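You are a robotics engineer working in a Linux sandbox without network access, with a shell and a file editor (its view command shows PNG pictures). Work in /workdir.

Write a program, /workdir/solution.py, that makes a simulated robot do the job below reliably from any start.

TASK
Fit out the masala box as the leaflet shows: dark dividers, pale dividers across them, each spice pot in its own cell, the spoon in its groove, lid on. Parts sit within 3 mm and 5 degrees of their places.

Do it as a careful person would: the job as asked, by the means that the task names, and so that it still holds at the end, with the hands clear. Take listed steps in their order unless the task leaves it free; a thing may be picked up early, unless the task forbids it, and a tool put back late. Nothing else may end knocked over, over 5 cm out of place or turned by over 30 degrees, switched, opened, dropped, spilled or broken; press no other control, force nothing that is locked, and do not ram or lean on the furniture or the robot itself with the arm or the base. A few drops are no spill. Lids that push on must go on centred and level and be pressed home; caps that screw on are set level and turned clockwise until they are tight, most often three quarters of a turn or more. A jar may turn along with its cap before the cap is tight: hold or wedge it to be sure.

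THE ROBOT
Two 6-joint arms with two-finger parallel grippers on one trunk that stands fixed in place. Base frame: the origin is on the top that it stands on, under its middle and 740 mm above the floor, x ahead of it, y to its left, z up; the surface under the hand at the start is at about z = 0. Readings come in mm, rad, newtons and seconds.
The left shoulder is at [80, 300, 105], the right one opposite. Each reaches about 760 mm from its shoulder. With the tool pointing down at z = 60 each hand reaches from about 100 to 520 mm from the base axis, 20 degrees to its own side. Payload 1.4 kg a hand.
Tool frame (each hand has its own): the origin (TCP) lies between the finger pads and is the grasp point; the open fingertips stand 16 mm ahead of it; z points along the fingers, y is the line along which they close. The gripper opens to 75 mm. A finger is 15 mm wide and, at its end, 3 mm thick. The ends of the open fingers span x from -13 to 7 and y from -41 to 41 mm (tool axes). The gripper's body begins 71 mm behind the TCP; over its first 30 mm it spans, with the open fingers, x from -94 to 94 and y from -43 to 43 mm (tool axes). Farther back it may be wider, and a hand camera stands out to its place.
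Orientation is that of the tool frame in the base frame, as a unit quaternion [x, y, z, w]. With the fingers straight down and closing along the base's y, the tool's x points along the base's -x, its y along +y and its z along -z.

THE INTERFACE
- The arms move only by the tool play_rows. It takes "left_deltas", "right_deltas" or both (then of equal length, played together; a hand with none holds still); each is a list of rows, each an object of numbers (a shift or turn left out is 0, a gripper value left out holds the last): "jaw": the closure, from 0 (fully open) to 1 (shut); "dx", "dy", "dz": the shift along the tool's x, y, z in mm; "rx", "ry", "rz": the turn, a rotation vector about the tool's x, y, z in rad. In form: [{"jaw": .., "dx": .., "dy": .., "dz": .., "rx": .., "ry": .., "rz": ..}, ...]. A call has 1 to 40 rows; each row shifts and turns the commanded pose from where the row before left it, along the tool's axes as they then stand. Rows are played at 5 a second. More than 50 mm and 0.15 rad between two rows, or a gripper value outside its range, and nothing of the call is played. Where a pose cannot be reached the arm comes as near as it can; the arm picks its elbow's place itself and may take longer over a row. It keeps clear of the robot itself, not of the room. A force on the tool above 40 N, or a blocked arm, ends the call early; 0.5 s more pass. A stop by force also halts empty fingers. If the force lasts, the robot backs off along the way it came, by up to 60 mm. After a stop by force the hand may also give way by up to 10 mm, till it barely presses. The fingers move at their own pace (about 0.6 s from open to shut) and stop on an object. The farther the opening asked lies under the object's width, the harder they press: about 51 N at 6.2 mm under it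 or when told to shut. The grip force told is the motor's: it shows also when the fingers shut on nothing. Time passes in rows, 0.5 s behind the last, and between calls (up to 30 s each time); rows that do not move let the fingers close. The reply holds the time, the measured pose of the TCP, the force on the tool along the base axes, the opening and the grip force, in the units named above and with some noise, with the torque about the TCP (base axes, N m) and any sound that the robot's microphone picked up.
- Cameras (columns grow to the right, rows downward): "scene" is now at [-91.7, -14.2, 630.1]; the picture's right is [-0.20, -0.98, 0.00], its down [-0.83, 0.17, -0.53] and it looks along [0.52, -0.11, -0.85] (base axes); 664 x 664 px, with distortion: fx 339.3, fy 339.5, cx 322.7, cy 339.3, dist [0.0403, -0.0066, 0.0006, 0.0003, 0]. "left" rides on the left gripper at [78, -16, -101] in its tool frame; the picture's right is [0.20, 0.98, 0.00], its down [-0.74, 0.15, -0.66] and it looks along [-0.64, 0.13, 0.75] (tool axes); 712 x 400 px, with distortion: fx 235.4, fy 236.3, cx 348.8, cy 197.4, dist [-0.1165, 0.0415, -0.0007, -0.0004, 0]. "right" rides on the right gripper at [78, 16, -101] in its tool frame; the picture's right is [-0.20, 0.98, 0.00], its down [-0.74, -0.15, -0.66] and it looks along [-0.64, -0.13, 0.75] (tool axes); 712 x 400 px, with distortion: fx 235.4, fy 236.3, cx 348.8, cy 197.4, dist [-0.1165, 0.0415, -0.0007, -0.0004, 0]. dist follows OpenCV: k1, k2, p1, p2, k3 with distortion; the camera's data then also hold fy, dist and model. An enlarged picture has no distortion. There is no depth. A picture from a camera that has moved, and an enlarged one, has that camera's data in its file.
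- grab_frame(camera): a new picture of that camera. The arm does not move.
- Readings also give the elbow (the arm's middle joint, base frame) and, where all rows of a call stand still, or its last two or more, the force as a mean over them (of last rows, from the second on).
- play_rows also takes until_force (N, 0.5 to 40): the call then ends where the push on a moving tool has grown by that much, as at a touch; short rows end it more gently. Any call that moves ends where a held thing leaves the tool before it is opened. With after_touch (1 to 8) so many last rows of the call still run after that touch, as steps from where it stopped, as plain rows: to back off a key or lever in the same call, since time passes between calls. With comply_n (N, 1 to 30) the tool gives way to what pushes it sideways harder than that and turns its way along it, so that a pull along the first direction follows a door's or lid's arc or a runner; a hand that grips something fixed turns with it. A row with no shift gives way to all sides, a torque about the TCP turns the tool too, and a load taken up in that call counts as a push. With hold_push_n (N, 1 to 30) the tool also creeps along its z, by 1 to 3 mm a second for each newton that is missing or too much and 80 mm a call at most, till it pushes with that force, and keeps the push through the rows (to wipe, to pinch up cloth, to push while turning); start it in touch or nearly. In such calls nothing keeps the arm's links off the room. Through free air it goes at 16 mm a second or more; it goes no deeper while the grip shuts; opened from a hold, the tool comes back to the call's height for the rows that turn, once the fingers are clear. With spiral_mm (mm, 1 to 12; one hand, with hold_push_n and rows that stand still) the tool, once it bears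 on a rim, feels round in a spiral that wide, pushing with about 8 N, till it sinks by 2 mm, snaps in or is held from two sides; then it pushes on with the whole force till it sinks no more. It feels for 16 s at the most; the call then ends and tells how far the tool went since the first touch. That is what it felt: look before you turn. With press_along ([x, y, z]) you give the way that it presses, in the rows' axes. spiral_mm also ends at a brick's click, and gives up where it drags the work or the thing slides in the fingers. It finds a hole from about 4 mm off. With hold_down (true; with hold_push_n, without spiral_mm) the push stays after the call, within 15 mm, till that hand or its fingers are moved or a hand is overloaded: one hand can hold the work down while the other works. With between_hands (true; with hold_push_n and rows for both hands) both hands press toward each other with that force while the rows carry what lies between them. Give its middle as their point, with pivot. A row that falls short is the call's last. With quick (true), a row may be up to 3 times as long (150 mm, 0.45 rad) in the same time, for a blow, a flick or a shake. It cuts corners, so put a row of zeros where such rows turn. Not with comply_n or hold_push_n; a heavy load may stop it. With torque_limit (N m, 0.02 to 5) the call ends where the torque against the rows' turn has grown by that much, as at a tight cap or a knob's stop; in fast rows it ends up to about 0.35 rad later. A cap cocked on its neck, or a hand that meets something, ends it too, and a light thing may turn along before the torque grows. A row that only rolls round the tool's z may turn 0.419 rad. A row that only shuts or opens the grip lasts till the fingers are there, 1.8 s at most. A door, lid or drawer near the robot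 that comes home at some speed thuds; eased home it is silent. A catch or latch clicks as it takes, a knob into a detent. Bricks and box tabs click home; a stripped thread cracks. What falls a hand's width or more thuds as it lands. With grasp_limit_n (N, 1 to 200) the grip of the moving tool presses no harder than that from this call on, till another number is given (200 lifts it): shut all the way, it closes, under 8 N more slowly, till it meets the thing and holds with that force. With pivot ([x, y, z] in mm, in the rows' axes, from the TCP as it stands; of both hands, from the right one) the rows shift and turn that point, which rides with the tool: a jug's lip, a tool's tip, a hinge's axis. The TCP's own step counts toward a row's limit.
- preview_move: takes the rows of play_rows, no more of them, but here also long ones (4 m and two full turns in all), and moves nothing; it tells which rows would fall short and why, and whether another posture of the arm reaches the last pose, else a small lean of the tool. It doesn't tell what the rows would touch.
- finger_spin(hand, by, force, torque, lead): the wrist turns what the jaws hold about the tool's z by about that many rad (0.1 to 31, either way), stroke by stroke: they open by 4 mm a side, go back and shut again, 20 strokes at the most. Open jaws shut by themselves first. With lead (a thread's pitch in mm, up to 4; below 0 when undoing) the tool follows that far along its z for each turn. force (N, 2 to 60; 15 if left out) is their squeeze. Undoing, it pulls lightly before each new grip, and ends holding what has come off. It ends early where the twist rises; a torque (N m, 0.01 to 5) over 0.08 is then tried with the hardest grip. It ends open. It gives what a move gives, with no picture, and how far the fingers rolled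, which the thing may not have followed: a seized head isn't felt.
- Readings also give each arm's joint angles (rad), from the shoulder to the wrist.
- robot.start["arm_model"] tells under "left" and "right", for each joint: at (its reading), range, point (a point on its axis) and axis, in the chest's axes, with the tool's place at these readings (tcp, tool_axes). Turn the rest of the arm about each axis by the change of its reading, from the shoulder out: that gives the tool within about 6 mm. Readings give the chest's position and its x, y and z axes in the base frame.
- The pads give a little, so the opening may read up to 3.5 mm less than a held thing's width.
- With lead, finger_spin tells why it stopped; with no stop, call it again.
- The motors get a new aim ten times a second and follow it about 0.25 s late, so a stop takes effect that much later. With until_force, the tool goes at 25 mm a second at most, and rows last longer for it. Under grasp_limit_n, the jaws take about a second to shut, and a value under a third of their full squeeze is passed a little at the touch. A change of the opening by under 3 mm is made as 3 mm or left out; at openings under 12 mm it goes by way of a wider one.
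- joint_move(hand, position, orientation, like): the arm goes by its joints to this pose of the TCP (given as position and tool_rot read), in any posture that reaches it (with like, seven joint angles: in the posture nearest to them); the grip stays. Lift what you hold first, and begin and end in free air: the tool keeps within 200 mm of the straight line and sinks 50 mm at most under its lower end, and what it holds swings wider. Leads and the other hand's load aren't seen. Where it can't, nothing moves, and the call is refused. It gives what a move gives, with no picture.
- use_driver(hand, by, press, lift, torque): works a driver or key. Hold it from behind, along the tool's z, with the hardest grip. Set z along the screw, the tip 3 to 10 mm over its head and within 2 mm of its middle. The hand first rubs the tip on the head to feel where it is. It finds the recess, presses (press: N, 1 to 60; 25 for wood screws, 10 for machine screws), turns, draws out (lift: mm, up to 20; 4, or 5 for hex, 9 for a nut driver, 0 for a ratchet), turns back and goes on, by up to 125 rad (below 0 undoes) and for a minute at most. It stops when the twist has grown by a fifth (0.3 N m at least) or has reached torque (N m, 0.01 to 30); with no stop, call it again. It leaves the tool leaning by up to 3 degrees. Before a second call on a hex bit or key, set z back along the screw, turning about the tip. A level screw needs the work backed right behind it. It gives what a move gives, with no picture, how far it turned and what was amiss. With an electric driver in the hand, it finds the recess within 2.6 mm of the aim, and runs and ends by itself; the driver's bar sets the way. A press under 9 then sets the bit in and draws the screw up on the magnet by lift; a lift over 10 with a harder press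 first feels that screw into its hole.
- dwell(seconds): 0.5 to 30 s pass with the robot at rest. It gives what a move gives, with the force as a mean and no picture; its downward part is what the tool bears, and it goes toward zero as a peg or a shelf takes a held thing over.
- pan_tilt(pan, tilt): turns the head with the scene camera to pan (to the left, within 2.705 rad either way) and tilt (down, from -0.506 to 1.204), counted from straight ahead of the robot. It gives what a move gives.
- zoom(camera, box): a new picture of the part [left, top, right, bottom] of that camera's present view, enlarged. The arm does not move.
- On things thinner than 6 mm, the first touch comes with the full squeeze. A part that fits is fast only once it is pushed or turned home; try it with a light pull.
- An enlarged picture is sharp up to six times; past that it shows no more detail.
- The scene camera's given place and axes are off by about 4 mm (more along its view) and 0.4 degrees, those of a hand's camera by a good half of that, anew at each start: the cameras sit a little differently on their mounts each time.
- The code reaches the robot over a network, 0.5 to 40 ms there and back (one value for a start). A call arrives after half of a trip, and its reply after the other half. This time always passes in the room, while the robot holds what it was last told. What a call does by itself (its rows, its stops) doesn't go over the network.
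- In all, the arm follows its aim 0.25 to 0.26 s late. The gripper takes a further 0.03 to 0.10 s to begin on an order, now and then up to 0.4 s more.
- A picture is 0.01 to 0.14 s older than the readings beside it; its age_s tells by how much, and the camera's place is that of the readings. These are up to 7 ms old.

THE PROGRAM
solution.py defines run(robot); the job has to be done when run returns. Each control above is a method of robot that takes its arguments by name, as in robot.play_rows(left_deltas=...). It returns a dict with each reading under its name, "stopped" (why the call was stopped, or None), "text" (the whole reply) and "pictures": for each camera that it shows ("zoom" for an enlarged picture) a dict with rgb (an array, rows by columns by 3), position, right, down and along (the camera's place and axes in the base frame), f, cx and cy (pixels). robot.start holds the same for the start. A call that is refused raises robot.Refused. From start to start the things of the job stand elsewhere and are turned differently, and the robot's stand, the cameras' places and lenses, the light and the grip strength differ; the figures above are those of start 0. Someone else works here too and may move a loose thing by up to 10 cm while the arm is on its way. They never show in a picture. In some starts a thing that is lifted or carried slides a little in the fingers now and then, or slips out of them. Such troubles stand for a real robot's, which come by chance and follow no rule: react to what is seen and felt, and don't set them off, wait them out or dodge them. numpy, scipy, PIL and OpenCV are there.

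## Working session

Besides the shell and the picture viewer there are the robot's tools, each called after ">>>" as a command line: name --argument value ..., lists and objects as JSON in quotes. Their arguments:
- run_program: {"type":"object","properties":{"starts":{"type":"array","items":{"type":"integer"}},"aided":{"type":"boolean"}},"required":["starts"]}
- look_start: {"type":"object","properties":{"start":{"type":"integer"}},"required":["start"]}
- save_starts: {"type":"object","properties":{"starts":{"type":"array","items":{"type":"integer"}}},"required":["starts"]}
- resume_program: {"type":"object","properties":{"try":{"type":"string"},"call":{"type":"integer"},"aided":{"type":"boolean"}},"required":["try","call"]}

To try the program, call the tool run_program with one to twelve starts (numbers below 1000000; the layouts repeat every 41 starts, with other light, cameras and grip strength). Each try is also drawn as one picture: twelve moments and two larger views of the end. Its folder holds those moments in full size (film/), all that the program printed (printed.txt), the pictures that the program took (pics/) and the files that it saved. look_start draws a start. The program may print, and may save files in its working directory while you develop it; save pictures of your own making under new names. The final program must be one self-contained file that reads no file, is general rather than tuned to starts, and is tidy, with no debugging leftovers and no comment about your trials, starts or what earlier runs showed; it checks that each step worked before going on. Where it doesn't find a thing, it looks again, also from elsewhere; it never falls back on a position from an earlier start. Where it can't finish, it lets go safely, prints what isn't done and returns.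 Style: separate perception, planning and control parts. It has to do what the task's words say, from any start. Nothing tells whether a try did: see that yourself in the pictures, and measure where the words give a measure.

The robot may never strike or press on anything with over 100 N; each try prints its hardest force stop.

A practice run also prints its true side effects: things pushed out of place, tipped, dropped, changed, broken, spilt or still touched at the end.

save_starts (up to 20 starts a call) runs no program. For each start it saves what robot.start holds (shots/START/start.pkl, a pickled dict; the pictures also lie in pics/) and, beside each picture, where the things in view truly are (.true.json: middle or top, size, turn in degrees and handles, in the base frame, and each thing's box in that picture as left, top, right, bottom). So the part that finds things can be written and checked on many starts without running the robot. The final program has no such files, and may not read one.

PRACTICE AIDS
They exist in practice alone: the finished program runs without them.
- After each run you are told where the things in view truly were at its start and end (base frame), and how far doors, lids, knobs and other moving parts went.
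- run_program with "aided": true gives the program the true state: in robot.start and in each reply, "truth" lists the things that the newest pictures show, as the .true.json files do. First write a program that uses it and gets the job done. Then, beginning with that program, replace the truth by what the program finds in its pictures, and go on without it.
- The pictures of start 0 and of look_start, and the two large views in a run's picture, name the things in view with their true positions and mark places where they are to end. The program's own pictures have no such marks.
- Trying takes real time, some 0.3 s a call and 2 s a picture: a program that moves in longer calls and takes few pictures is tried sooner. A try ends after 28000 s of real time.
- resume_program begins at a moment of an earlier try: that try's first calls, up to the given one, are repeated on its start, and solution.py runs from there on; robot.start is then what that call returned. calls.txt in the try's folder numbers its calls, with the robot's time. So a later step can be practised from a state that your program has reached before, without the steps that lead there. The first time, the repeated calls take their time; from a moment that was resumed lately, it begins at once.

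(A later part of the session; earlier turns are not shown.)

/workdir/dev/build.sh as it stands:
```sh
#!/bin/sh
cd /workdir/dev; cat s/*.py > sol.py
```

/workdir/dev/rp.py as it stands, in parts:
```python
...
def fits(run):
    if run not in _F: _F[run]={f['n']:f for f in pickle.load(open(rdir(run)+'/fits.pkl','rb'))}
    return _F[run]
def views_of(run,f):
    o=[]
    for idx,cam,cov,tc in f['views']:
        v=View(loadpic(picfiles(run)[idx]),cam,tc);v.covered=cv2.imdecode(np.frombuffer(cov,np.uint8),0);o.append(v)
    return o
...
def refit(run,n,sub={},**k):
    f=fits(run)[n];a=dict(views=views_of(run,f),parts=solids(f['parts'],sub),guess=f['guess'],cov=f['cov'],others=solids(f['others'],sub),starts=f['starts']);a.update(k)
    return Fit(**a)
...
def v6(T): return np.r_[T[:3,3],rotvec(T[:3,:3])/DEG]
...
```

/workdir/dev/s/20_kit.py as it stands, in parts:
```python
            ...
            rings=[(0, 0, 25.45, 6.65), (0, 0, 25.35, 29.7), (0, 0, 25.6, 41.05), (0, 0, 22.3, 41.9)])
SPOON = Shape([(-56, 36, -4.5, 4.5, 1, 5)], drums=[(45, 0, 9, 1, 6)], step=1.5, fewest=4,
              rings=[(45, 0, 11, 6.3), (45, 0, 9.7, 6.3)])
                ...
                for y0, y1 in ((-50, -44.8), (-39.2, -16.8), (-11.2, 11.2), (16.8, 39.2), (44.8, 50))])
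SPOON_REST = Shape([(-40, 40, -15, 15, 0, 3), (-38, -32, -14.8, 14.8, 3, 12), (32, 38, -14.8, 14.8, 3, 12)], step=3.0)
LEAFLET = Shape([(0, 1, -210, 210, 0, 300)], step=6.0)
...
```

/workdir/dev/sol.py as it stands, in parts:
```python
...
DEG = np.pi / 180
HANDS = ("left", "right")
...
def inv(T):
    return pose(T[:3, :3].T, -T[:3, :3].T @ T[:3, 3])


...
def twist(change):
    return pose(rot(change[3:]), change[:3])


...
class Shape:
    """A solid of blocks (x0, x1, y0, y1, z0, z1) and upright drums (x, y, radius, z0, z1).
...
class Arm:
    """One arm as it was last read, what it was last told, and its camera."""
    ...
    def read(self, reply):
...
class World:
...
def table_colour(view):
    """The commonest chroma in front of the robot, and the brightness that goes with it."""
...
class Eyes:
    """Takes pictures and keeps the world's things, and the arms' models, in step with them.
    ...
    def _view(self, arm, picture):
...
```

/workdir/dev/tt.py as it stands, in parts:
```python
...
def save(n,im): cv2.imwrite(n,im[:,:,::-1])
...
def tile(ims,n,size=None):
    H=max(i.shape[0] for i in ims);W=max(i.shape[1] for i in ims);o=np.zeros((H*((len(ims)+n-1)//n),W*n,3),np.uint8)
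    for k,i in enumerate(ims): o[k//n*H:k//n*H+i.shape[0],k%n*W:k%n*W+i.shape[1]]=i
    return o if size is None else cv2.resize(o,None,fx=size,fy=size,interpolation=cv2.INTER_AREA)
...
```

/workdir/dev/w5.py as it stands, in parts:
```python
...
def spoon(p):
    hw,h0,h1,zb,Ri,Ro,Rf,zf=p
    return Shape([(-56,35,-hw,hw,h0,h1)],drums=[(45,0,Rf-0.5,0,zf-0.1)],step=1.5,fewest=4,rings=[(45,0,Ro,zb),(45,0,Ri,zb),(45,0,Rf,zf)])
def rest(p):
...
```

View /workdir/dev/a.png

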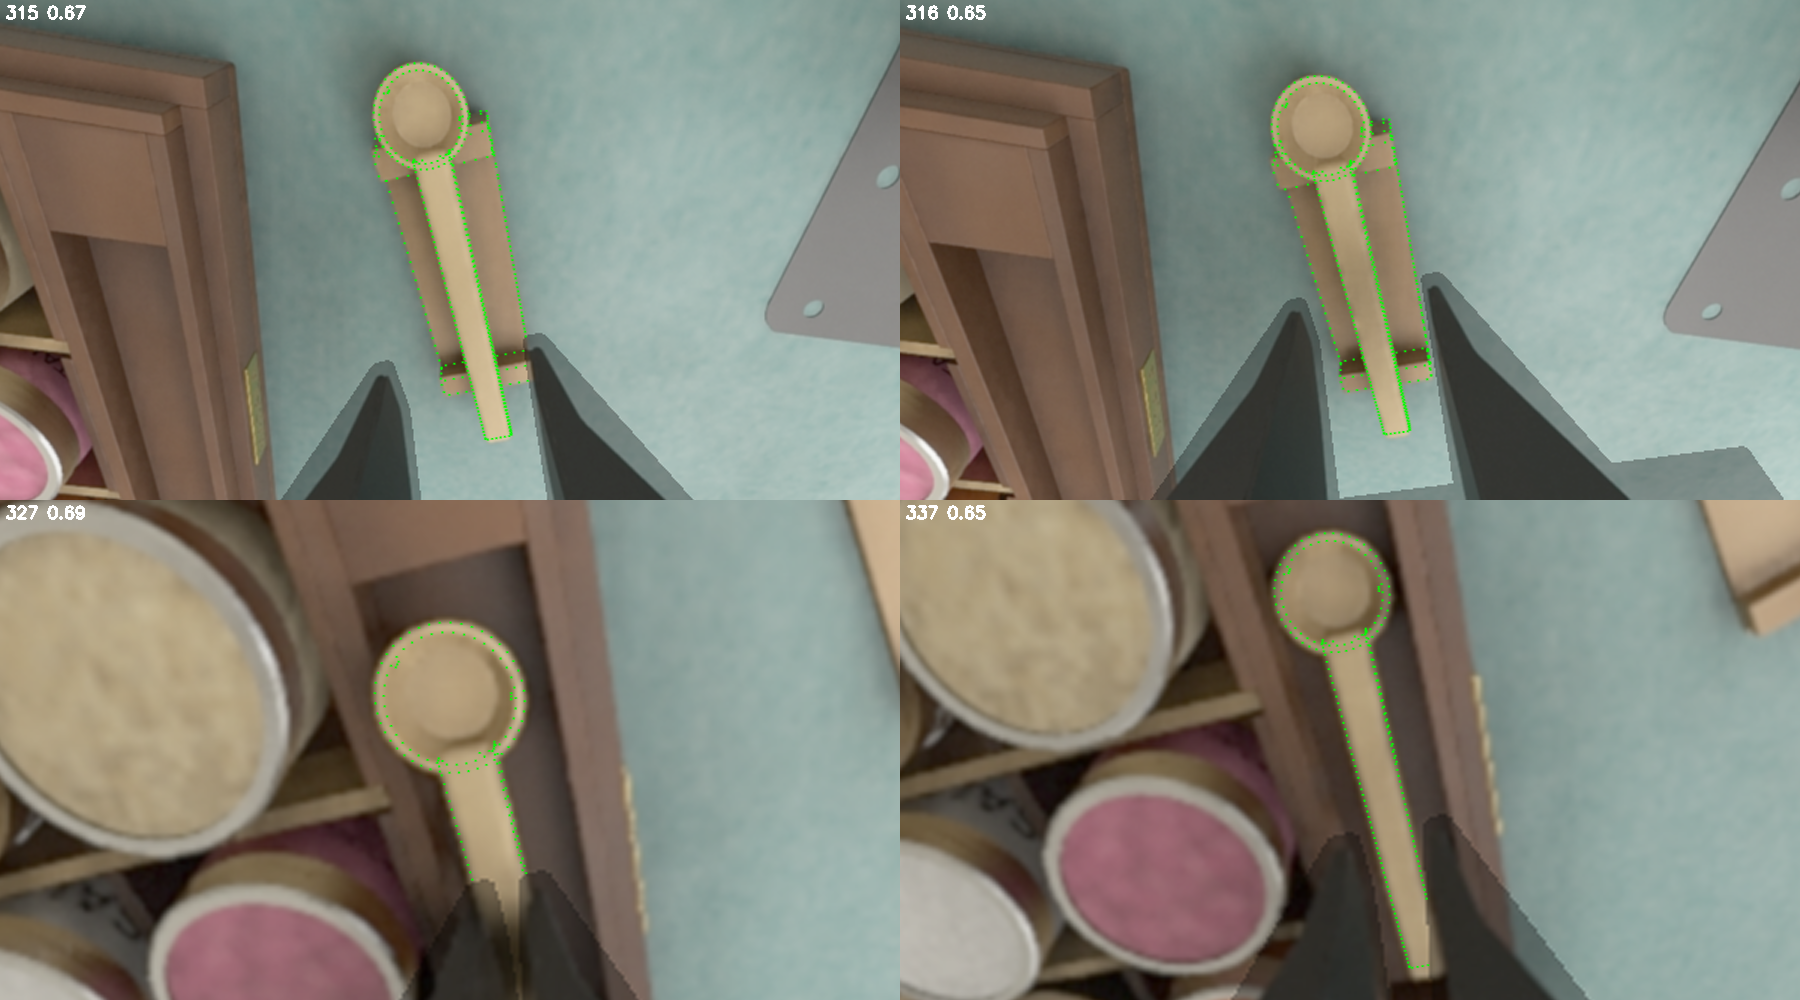

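```bash
cd /workdir/dev && sed -i 's/drums=\[(45,0,Rf-0.5,0,zf-0.1)\],//' w5.py && time python3 w5.py
```

```text
[ 4.5  1.   5.   6.5  9.7 11.   6.5  2.  40.  15.   3.  32.  38. ] 0.5906529727041279
[4.5, 3.0, 5.0, 6.5, 9.7, 11.0, 6.5, 4.0, 40.0, 15.0, 3.0, 32.0, 40.0] 0.6386016807593606
[4.5, 3.0, 5.0, 6.5, 9.7, 11.0, 6.5, 4.0, 40.0, 15.0, 3.0, 32.0, 40.0] 0.6386016807593606
[4.3, 3.0, 5.5, 6.5, 9.7, 11.0, 6.5, 4.0, 40.0, 15.0, 3.0, 32.0, 40.0] 0.6468536330294021
[4.3, 3.0, 5.5, 6.5, 9.7, 11.0, 6.5, 4.0, 40.0, 15.0, 3.0, 32.0, 40.0] 0.6468536330294021
[4.4, 3.0, 5.5, 6.5, 9.7, 11.1, 6.75, 3.25, 40.0, 15.0, 3.0, 32.0, 40.0] 0.6690663855832073
[-1.6  0.8 -0.   0.   0.  -0.5] [array([ 196.1, -205.4,    0.3,    0.1,   -0.1,  -69.6]), array([ 196.3, -205.7,    0.6,    0.1,   -0.1,  -70. ]), array([ 196.2, -206.2,    1. ,   -0.2,    0.1,  -69.3])]
real	0m19.865s
user	0m19.808s
sys	0m0.103s
```

```bash
cd /workdir/dev && python3 - <<'E'
s=open('s/20_kit.py').read()
a=s.index('SPOON = Shape');b=s.index('RACK = ')
s=s[:a]+'''SPOON = Shape([(-56, 35, -4.4, 4.4, 2, 5.4)], drums=[(45, 0, 9, 0.5, 3.2)], step=1.5, fewest=4,
              rings=[(45, 0, 11.1, 6.5), (45, 0, 9.7, 6.5), (45, 0, 6.7, 3.3)])
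'''+s[b:]
s=s.replace("SPOON_REST = Shape([(-40, 40, -15, 15, 0, 3), (-38, -32, -14.8, 14.8, 3, 12), (32, 38, -14.8, 14.8, 3, 12)], step=3.0)","SPOON_REST = Shape([(-40, 40, -15, 15, 0, 3), (-40, -32, -15, 15, 3, 12), (32, 40, -15, 15, 3, 12)])")
open('s/20_kit.py','w').write(s)
E
sh build.sh; cat > w6.py <<'E'
from rp import *
r='014_start0';F=fits(r)
for n,f in F.items():
    if f['starts']!=30 or n>360: continue
    v=views_of(r,f);g=F[n+1];base=refit(r,n,views=v);w=refit(r,n+1,views=v)
    o=f"{n} {f['name']} z{f['pose'][2,3]:.0f} n={base.count} {base.score:.2f} +{w.score-base.score:.2f} {v6(inv(base.pose)@w.pose)[[0,1,2,3,4]]} sd {np.sqrt(np.diag(w.noise))[[0,2]]}"
    if f['name']!='POT' and n%2==0:
      for d in ((2,0,0,0,0,0),(0,0,0,0,1.5*DEG,0)):
        gs=f['guess']@twist(np.array(d,float));a=refit(r,n,views=v,guess=gs);b=refit(r,n+1,views=v,guess=gs)
        o+=f" | +{b.score-a.score:.2f} {v6(inv(base.pose)@a.pose)[[0,4]]} {v6(inv(base.pose)@b.pose)[[0,4]]}"
    if n%2==0 or f['name']=='POT' and n%3==0: print(o)
E
time python3 w6.py
```

```text
32 DARK z39 n=142 0.76 +-0.01 [-0.2 -0.1  0.8  0.1 -0.2] sd [0.3 1.1] | +0.05 [ 1.2 -0.5] [-0.2 -0.2] | +-0.00 [-0.1  0.2] [-0.2 -0.2]
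38 DARK z37 n=142 0.75 +-0.00 [-0.3 -0.2  0.8  0.1 -0.3] sd [0.4 1.2] | +0.06 [ 1.3 -0.5] [-0.3 -0.2] | +0.01 [-0.1  0.2] [-0.3 -0.2]
44 DARK z32 n=131 0.73 +-0.01 [-0.2 -0.2  0.9  0.1 -0.3] sd [0.6 1.2] | +0.15 [2.3 0.6] [-0.2 -0.4] | +0.02 [-0.3  0.4] [-0.2 -0.3]
50 DARK z7 n=91 0.72 +-0.03 [-0.6 -0.1  0.7  0.  -0.2] sd [3.6 3.2] | +0.03 [2.3 0.4] [ 1.6 -0.3] | +0.09 [0.3 1.5] [ 0.1 -0.2]
64 DARK z40 n=137 0.82 +0.01 [-0.2  0.2  1.1 -0.2 -0.4] sd [0.3 1. ] | +0.07 [ 0.9 -0.3] [-0.2 -0.4] | +0.02 [-0.1  0.2] [-0.2 -0.4]
70 DARK z28 n=122 0.82 +-0.00 [ 0.2  0.2  0.9 -0.1 -0.6] sd [0.7 1.2] | +0.03 [ 1.2 -0.5] [ 0.3 -0.6] | +0.02 [-0.3  0.4] [ 0.2 -0.5]
84 PALE z42 n=150 0.81 +0.01 [-0.2  0.1  1.1 -0.1 -0.3] sd [0.3 0.7] | +0.04 [ 0.4 -0.1] [-0.2 -0.3] | +0.05 [-0.5  1.1] [-0.2 -0.3]
90 PALE z42 n=150 0.75 +0.01 [-0.2  0.1  1.  -0.1 -0.3] sd [0.3 0.7] | +0.03 [ 0.3 -0. ] [-0.2 -0.3] | +0.04 [-0.6  1.2] [-0.2 -0.3]
96 PALE z32 n=144 0.82 +0.01 [-0.2  0.1  1.  -0.1 -0.3] sd [0.3 0.7] | +0.04 [ 0.5 -0.2] [-0.2 -0.3] | +0.06 [-0.5  1.1] [-0.2 -0.3]
102 PALE z42 n=151 0.75 +0.01 [-0.2  0.1  1.  -0.1 -0.3] sd [0.3 0.7] | +0.03 [ 0.4 -0.1] [-0.2 -0.3] | +0.04 [-0.6  1.2] [-0.2 -0.3]
108 PALE z6 n=58 0.94 +0.03 [-0.8  0.2  1.7 -0.2 -1.1] sd [3.3 4.6] | +0.11 [ 1.9 -0.1] [ 0.6 -1.1] | +0.12 [0.1 1.3] [-0.7 -1. ]
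116 PALE z54 n=152 0.80 +-0.00 [-0.1  0.1  1.  -0.1 -0.2] sd [0.3 1.1] | +0.01 [ 0.2 -0.1] [-0.1 -0.2] | +0.03 [-0.4  1.2] [-0.1 -0.2]
122 PALE z41 n=152 0.79 +0.01 [-0.1  0.1  0.5 -0.1 -0.1] sd [0.2 0.8] | +0.18 [2.7 0.4] [-0.1 -0.1] | +0.05 [-0.5  1.2] [-0.1 -0.1]
128 PALE z24 n=132 0.80 +0.02 [ 0.5  0.1  0.8  0.1 -1.3] sd [0.6 0.8] | +0.18 [2.6 0.1] [ 0.5 -1.5] | +0.05 [-0.5  1. ] [ 0.5 -1.5]
138 POT z66 n=206 0.77 +0.00 [ 0.2  0.2 -0.3  0.  -0. ] sd [0.2 0.2]
141 POT z39 n=206 0.74 +0.00 [ 0.2  0.1 -0.2  0.  -0. ] sd [0.2 0.2]
144 POT z28 n=206 0.73 +-0.00 [ 0.2  0.2 -0.3  0.  -0. ] sd [0.2 0.2]
147 POT z6 n=164 0.68 +0.01 [ 0.5  0.4 -0.4  0.1 -0.2] sd [0.4 0.3]
154 POT z64 n=197 0.64 +0.13 [-0.7 -0.8  2.8  1.1  0.1] sd [0.2 0.2]
160 POT z25 n=192 0.75 +0.02 [ 0.2  0.3 -0.3  0.1 -0.1] sd [0.2 0.2]
170 POT z67 n=202 0.82 +0.01 [ 0.  -0.1  0.1 -0.2 -0.1] sd [0.1 0.2]
176 POT z38 n=200 0.77 +0.02 [ 0.  -0.3 -0.4 -0.1  0. ] sd [0.1 0.2]
182 POT z7 n=184 0.77 +0.03 [ 0.  -0.4 -0.5 -0.2  0. ] sd [0.1 0.3]
189 POT z62 n=211 0.66 +0.03 [ 0.6 -0.1 -0.4 -0.  -0. ] sd [0.3 0.2]
192 POT z64 n=211 0.68 +0.04 [ 0.6 -0.1 -0.4  0.  -0. ] sd [0.3 0.2]
195 POT z38 n=211 0.67 +0.02 [ 0.5 -0.1 -0.4  0.1 -0.1] sd [0.3 0.2]
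198 POT z24 n=203 0.50 +0.12 [ 0.7 -0.1 -1.6  0.2  1.3] sd [0.4 0.2]
201 POT z7 n=158 0.66 +0.02 [ 1.1 -0.2 -0.5 -0.  -0.2] sd [0.7 0.3]
212 POT z63 n=205 0.64 +0.07 [-0.6 -0.9  0.8  0.1 -0.2] sd [0.2 0.2]
218 POT z27 n=206 0.66 +0.08 [-0.6 -1.3  2.1  1.3 -1.2] sd [0.2 0.2]
228 POT z66 n=204 0.72 +0.00 [ 0.  -0.   0.1  0.   0.1] sd [0.2 0.3]
231 POT z42 n=204 0.75 +-0.00 [ 0.  -0.   0.   0.   0.1] sd [0.2 0.2]
234 POT z27 n=204 0.73 +0.00 [-0.   0.  -0.   0.   0.1] sd [0.2 0.3]
237 POT z7 n=170 0.69 +0.01 [-0.3  0.2 -0.3  0.1  0.2] sd [0.3 0.3]
244 POT z65 n=205 0.69 +0.06 [ 0.3 -0.5 -0.6 -0.   0.1] sd [0.2 0.2]
250 POT z38 n=204 0.68 +0.05 [ 0.2 -0.4 -0.7  0.1  0.1] sd [0.2 0.2]
256 POT z6 n=150 0.66 +0.05 [ 0.5 -0.8 -0.9 -0.1 -0. ] sd [0.4 0.3]
266 POT z34 n=196 0.65 +0.03 [ 0.3  0.1 -0.5 -0.1  0.2] sd [0.3 0.2]
272 POT z28 n=196 0.63 +0.03 [ 0.4  0.1 -0.6 -0.1  0.2] sd [0.3 0.2]
282 POT z65 n=194 0.55 +0.25 [ 0.1 -2.3  5.3  1.7 -0.6] sd [0.1 0.2]
285 POT z66 n=184 0.77 +0.05 [ 0.1  0.4 -0.6 -0.  -0.1] sd [0.1 0.2]
288 POT z41 n=184 0.80 +0.04 [ 0.1  0.3 -0.5  0.  -0. ] sd [0.1 0.2]
291 POT z27 n=184 0.79 +0.04 [ 0.1  0.4 -0.5  0.1 -0.1] sd [0.2 0.2]
294 POT z7 n=137 0.75 +0.08 [ 0.1  1.6 -1.2  0.8 -0. ] sd [0.3 0.3]
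304 POT z41 n=207 0.72 +-0.00 [ 0.1  0.1 -0.   0.1 -0.1] sd [0.2 0.2]
310 POT z6 n=154 0.70 +0.02 [ 0.4  0.6 -0.4  0.3 -0.2] sd [0.4 0.3]
318 SPOON z65 n=183 0.64 +0.00 [-0.   0.  -0.3  0.  -0.1] sd [0.3 1.1] | +0.02 [ 0.2 -0.3] [-0.  -0.1] | +0.00 [-0.3  1.3] [-0.1  0.1]
324 SPOON z43 n=183 0.66 +-0.00 [ 0.   0.  -0.3  0.  -0.4] sd [0.4 1. ] | +0.02 [ 0.2 -0.3] [ 0.  -0.3] | +-0.00 [-0.3  1.2] [-0.  -0.1]
330 SPOON z28 n=183 0.64 +0.00 [ 0.   0.  -0.1  0.  -0.1] sd [0.4 1. ] | +0.01 [ 0.2 -0.3] [ 0.  -0.2] | +0.00 [-0.3  1.2] [-0.  0.]
344 LID z66 n=650 0.68 +-0.00 [ 0. -0.  0. -0.  0.] sd [0.1 0.1] | +-0.03 [0.8 0.7] [0.7 0.5] | +0.02 [0.6 0.6] [0.3 0.3]
350 LID z42 n=649 0.70 +-0.00 [ 0.  0.  0. -0.  0.] sd [0.1 0.1] | +0.03 [0.9 0.7] [0.4 0.4] | +0.00 [0.3 0.4] [0.3 0.3]
356 LID z25 n=517 0.75 +-0.01 [0. 0. 0. 0. 0.] sd [0.1 0.1] | +0.08 [ 2.9 -0.6] [0.7 0.6] | +0.06 [0.7 0.6] [0.2 0.3]
real	0m18.621s
user	0m31.284s
sys	0m0.776s
```

```bash
cd /workdir/dev && cat > w7.py <<'E'
from tt import *
import glob
ims=[]
for s in range(40):
    st=pickle.load(open(f'../shots/{s}/start.pkl','rb'))
    class R: start=st
    arms={h:Arm(h,st) for h in HANDS};W=World();E=Eyes(R,arms,W)
    o=f"{s} head {st['head pan, tilt']} tab {E.table_chroma} {E.brightness:.2f}"
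    for h in HANDS:
        v=E._view(arms[h],st['pictures'][h]);c,b=table_colour(v);o+=f' | {c-E.table_chroma} {b-E.brightness:.2f}'
    if s%3==0: print(o)
    ims.append(st['pictures']['scene']['rgb'])
save('a.png',tile(ims,8,0.33))
E
python3 w7.py
```

```text
0 head [-0.204, 1.009] tab [-0.28 -0.05] 4.76 | [ 0.02 -0.01] 0.02 | [ 0.03 -0.02] -0.23
3 head [-0.211, 0.958] tab [-0.23 -0.09] 4.78 | [-0.06  0.03] -0.15 | [-0.04 -0.01] 0.03
6 head [0.353, 1.096] tab [-0.28 -0.04] 4.86 | [ 0.02 -0.01] -0.14 | [ 0.02 -0.01] -0.02
9 head [0.126, 0.983] tab [-0.24 -0.06] 4.73 | [-0.03  0.03] 0.12 | [-0.05  0.03] -0.00
12 head [0.033, 1.047] tab [-0.23 -0.07] 4.73 | [-0.02 -0.  ] 0.24 | [-0.   -0.01] 0.13
15 head [0.363, 0.848] tab [-0.27 -0.05] 4.62 | [-0.   -0.02] 0.13 | [0.02 0.  ] 0.07
18 head [0.234, 0.991] tab [-0.27 -0.05] 4.66 | [0.02 0.01] 0.15 | [ 0.01 -0.  ] 0.01
21 head [-0.26, 1.114] tab [-0.28 -0.02] 4.78 | [ 0.03 -0.03] -0.04 | [ 0.05 -0.03] -0.26
24 head [-0.122, 0.915] tab [-0.29 -0.05] 4.68 | [ 0.04 -0.01] 0.09 | [ 0.07 -0.06] -0.10
27 head [0.119, 0.981] tab [-0.26 -0.06] 4.80 | [ 0.02 -0.03] 0.08 | [ 0.04 -0.04] -0.10
30 head [-0.052, 1.04] tab [-0.26 -0.06] 4.75 | [-0.03  0.03] -0.07 | [0.01 0.01] -0.05
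33 head [-0.131, 1.026] tab [-0.21 -0.09] 4.85 | [-0.    0.01] -0.04 | [-0.03  0.04] -0.07
36 head [-0.019, 1.035] tab [-0.27 -0.04] 4.79 | [ 0.02 -0.01] -0.02 | [ 0.01 -0.03] -0.09
39 head [-0.183, 0.897] tab [-0.26 -0.05] 4.76 | [-0.04  0.03] 0.05 | [-0.02  0.01] -0.11
```

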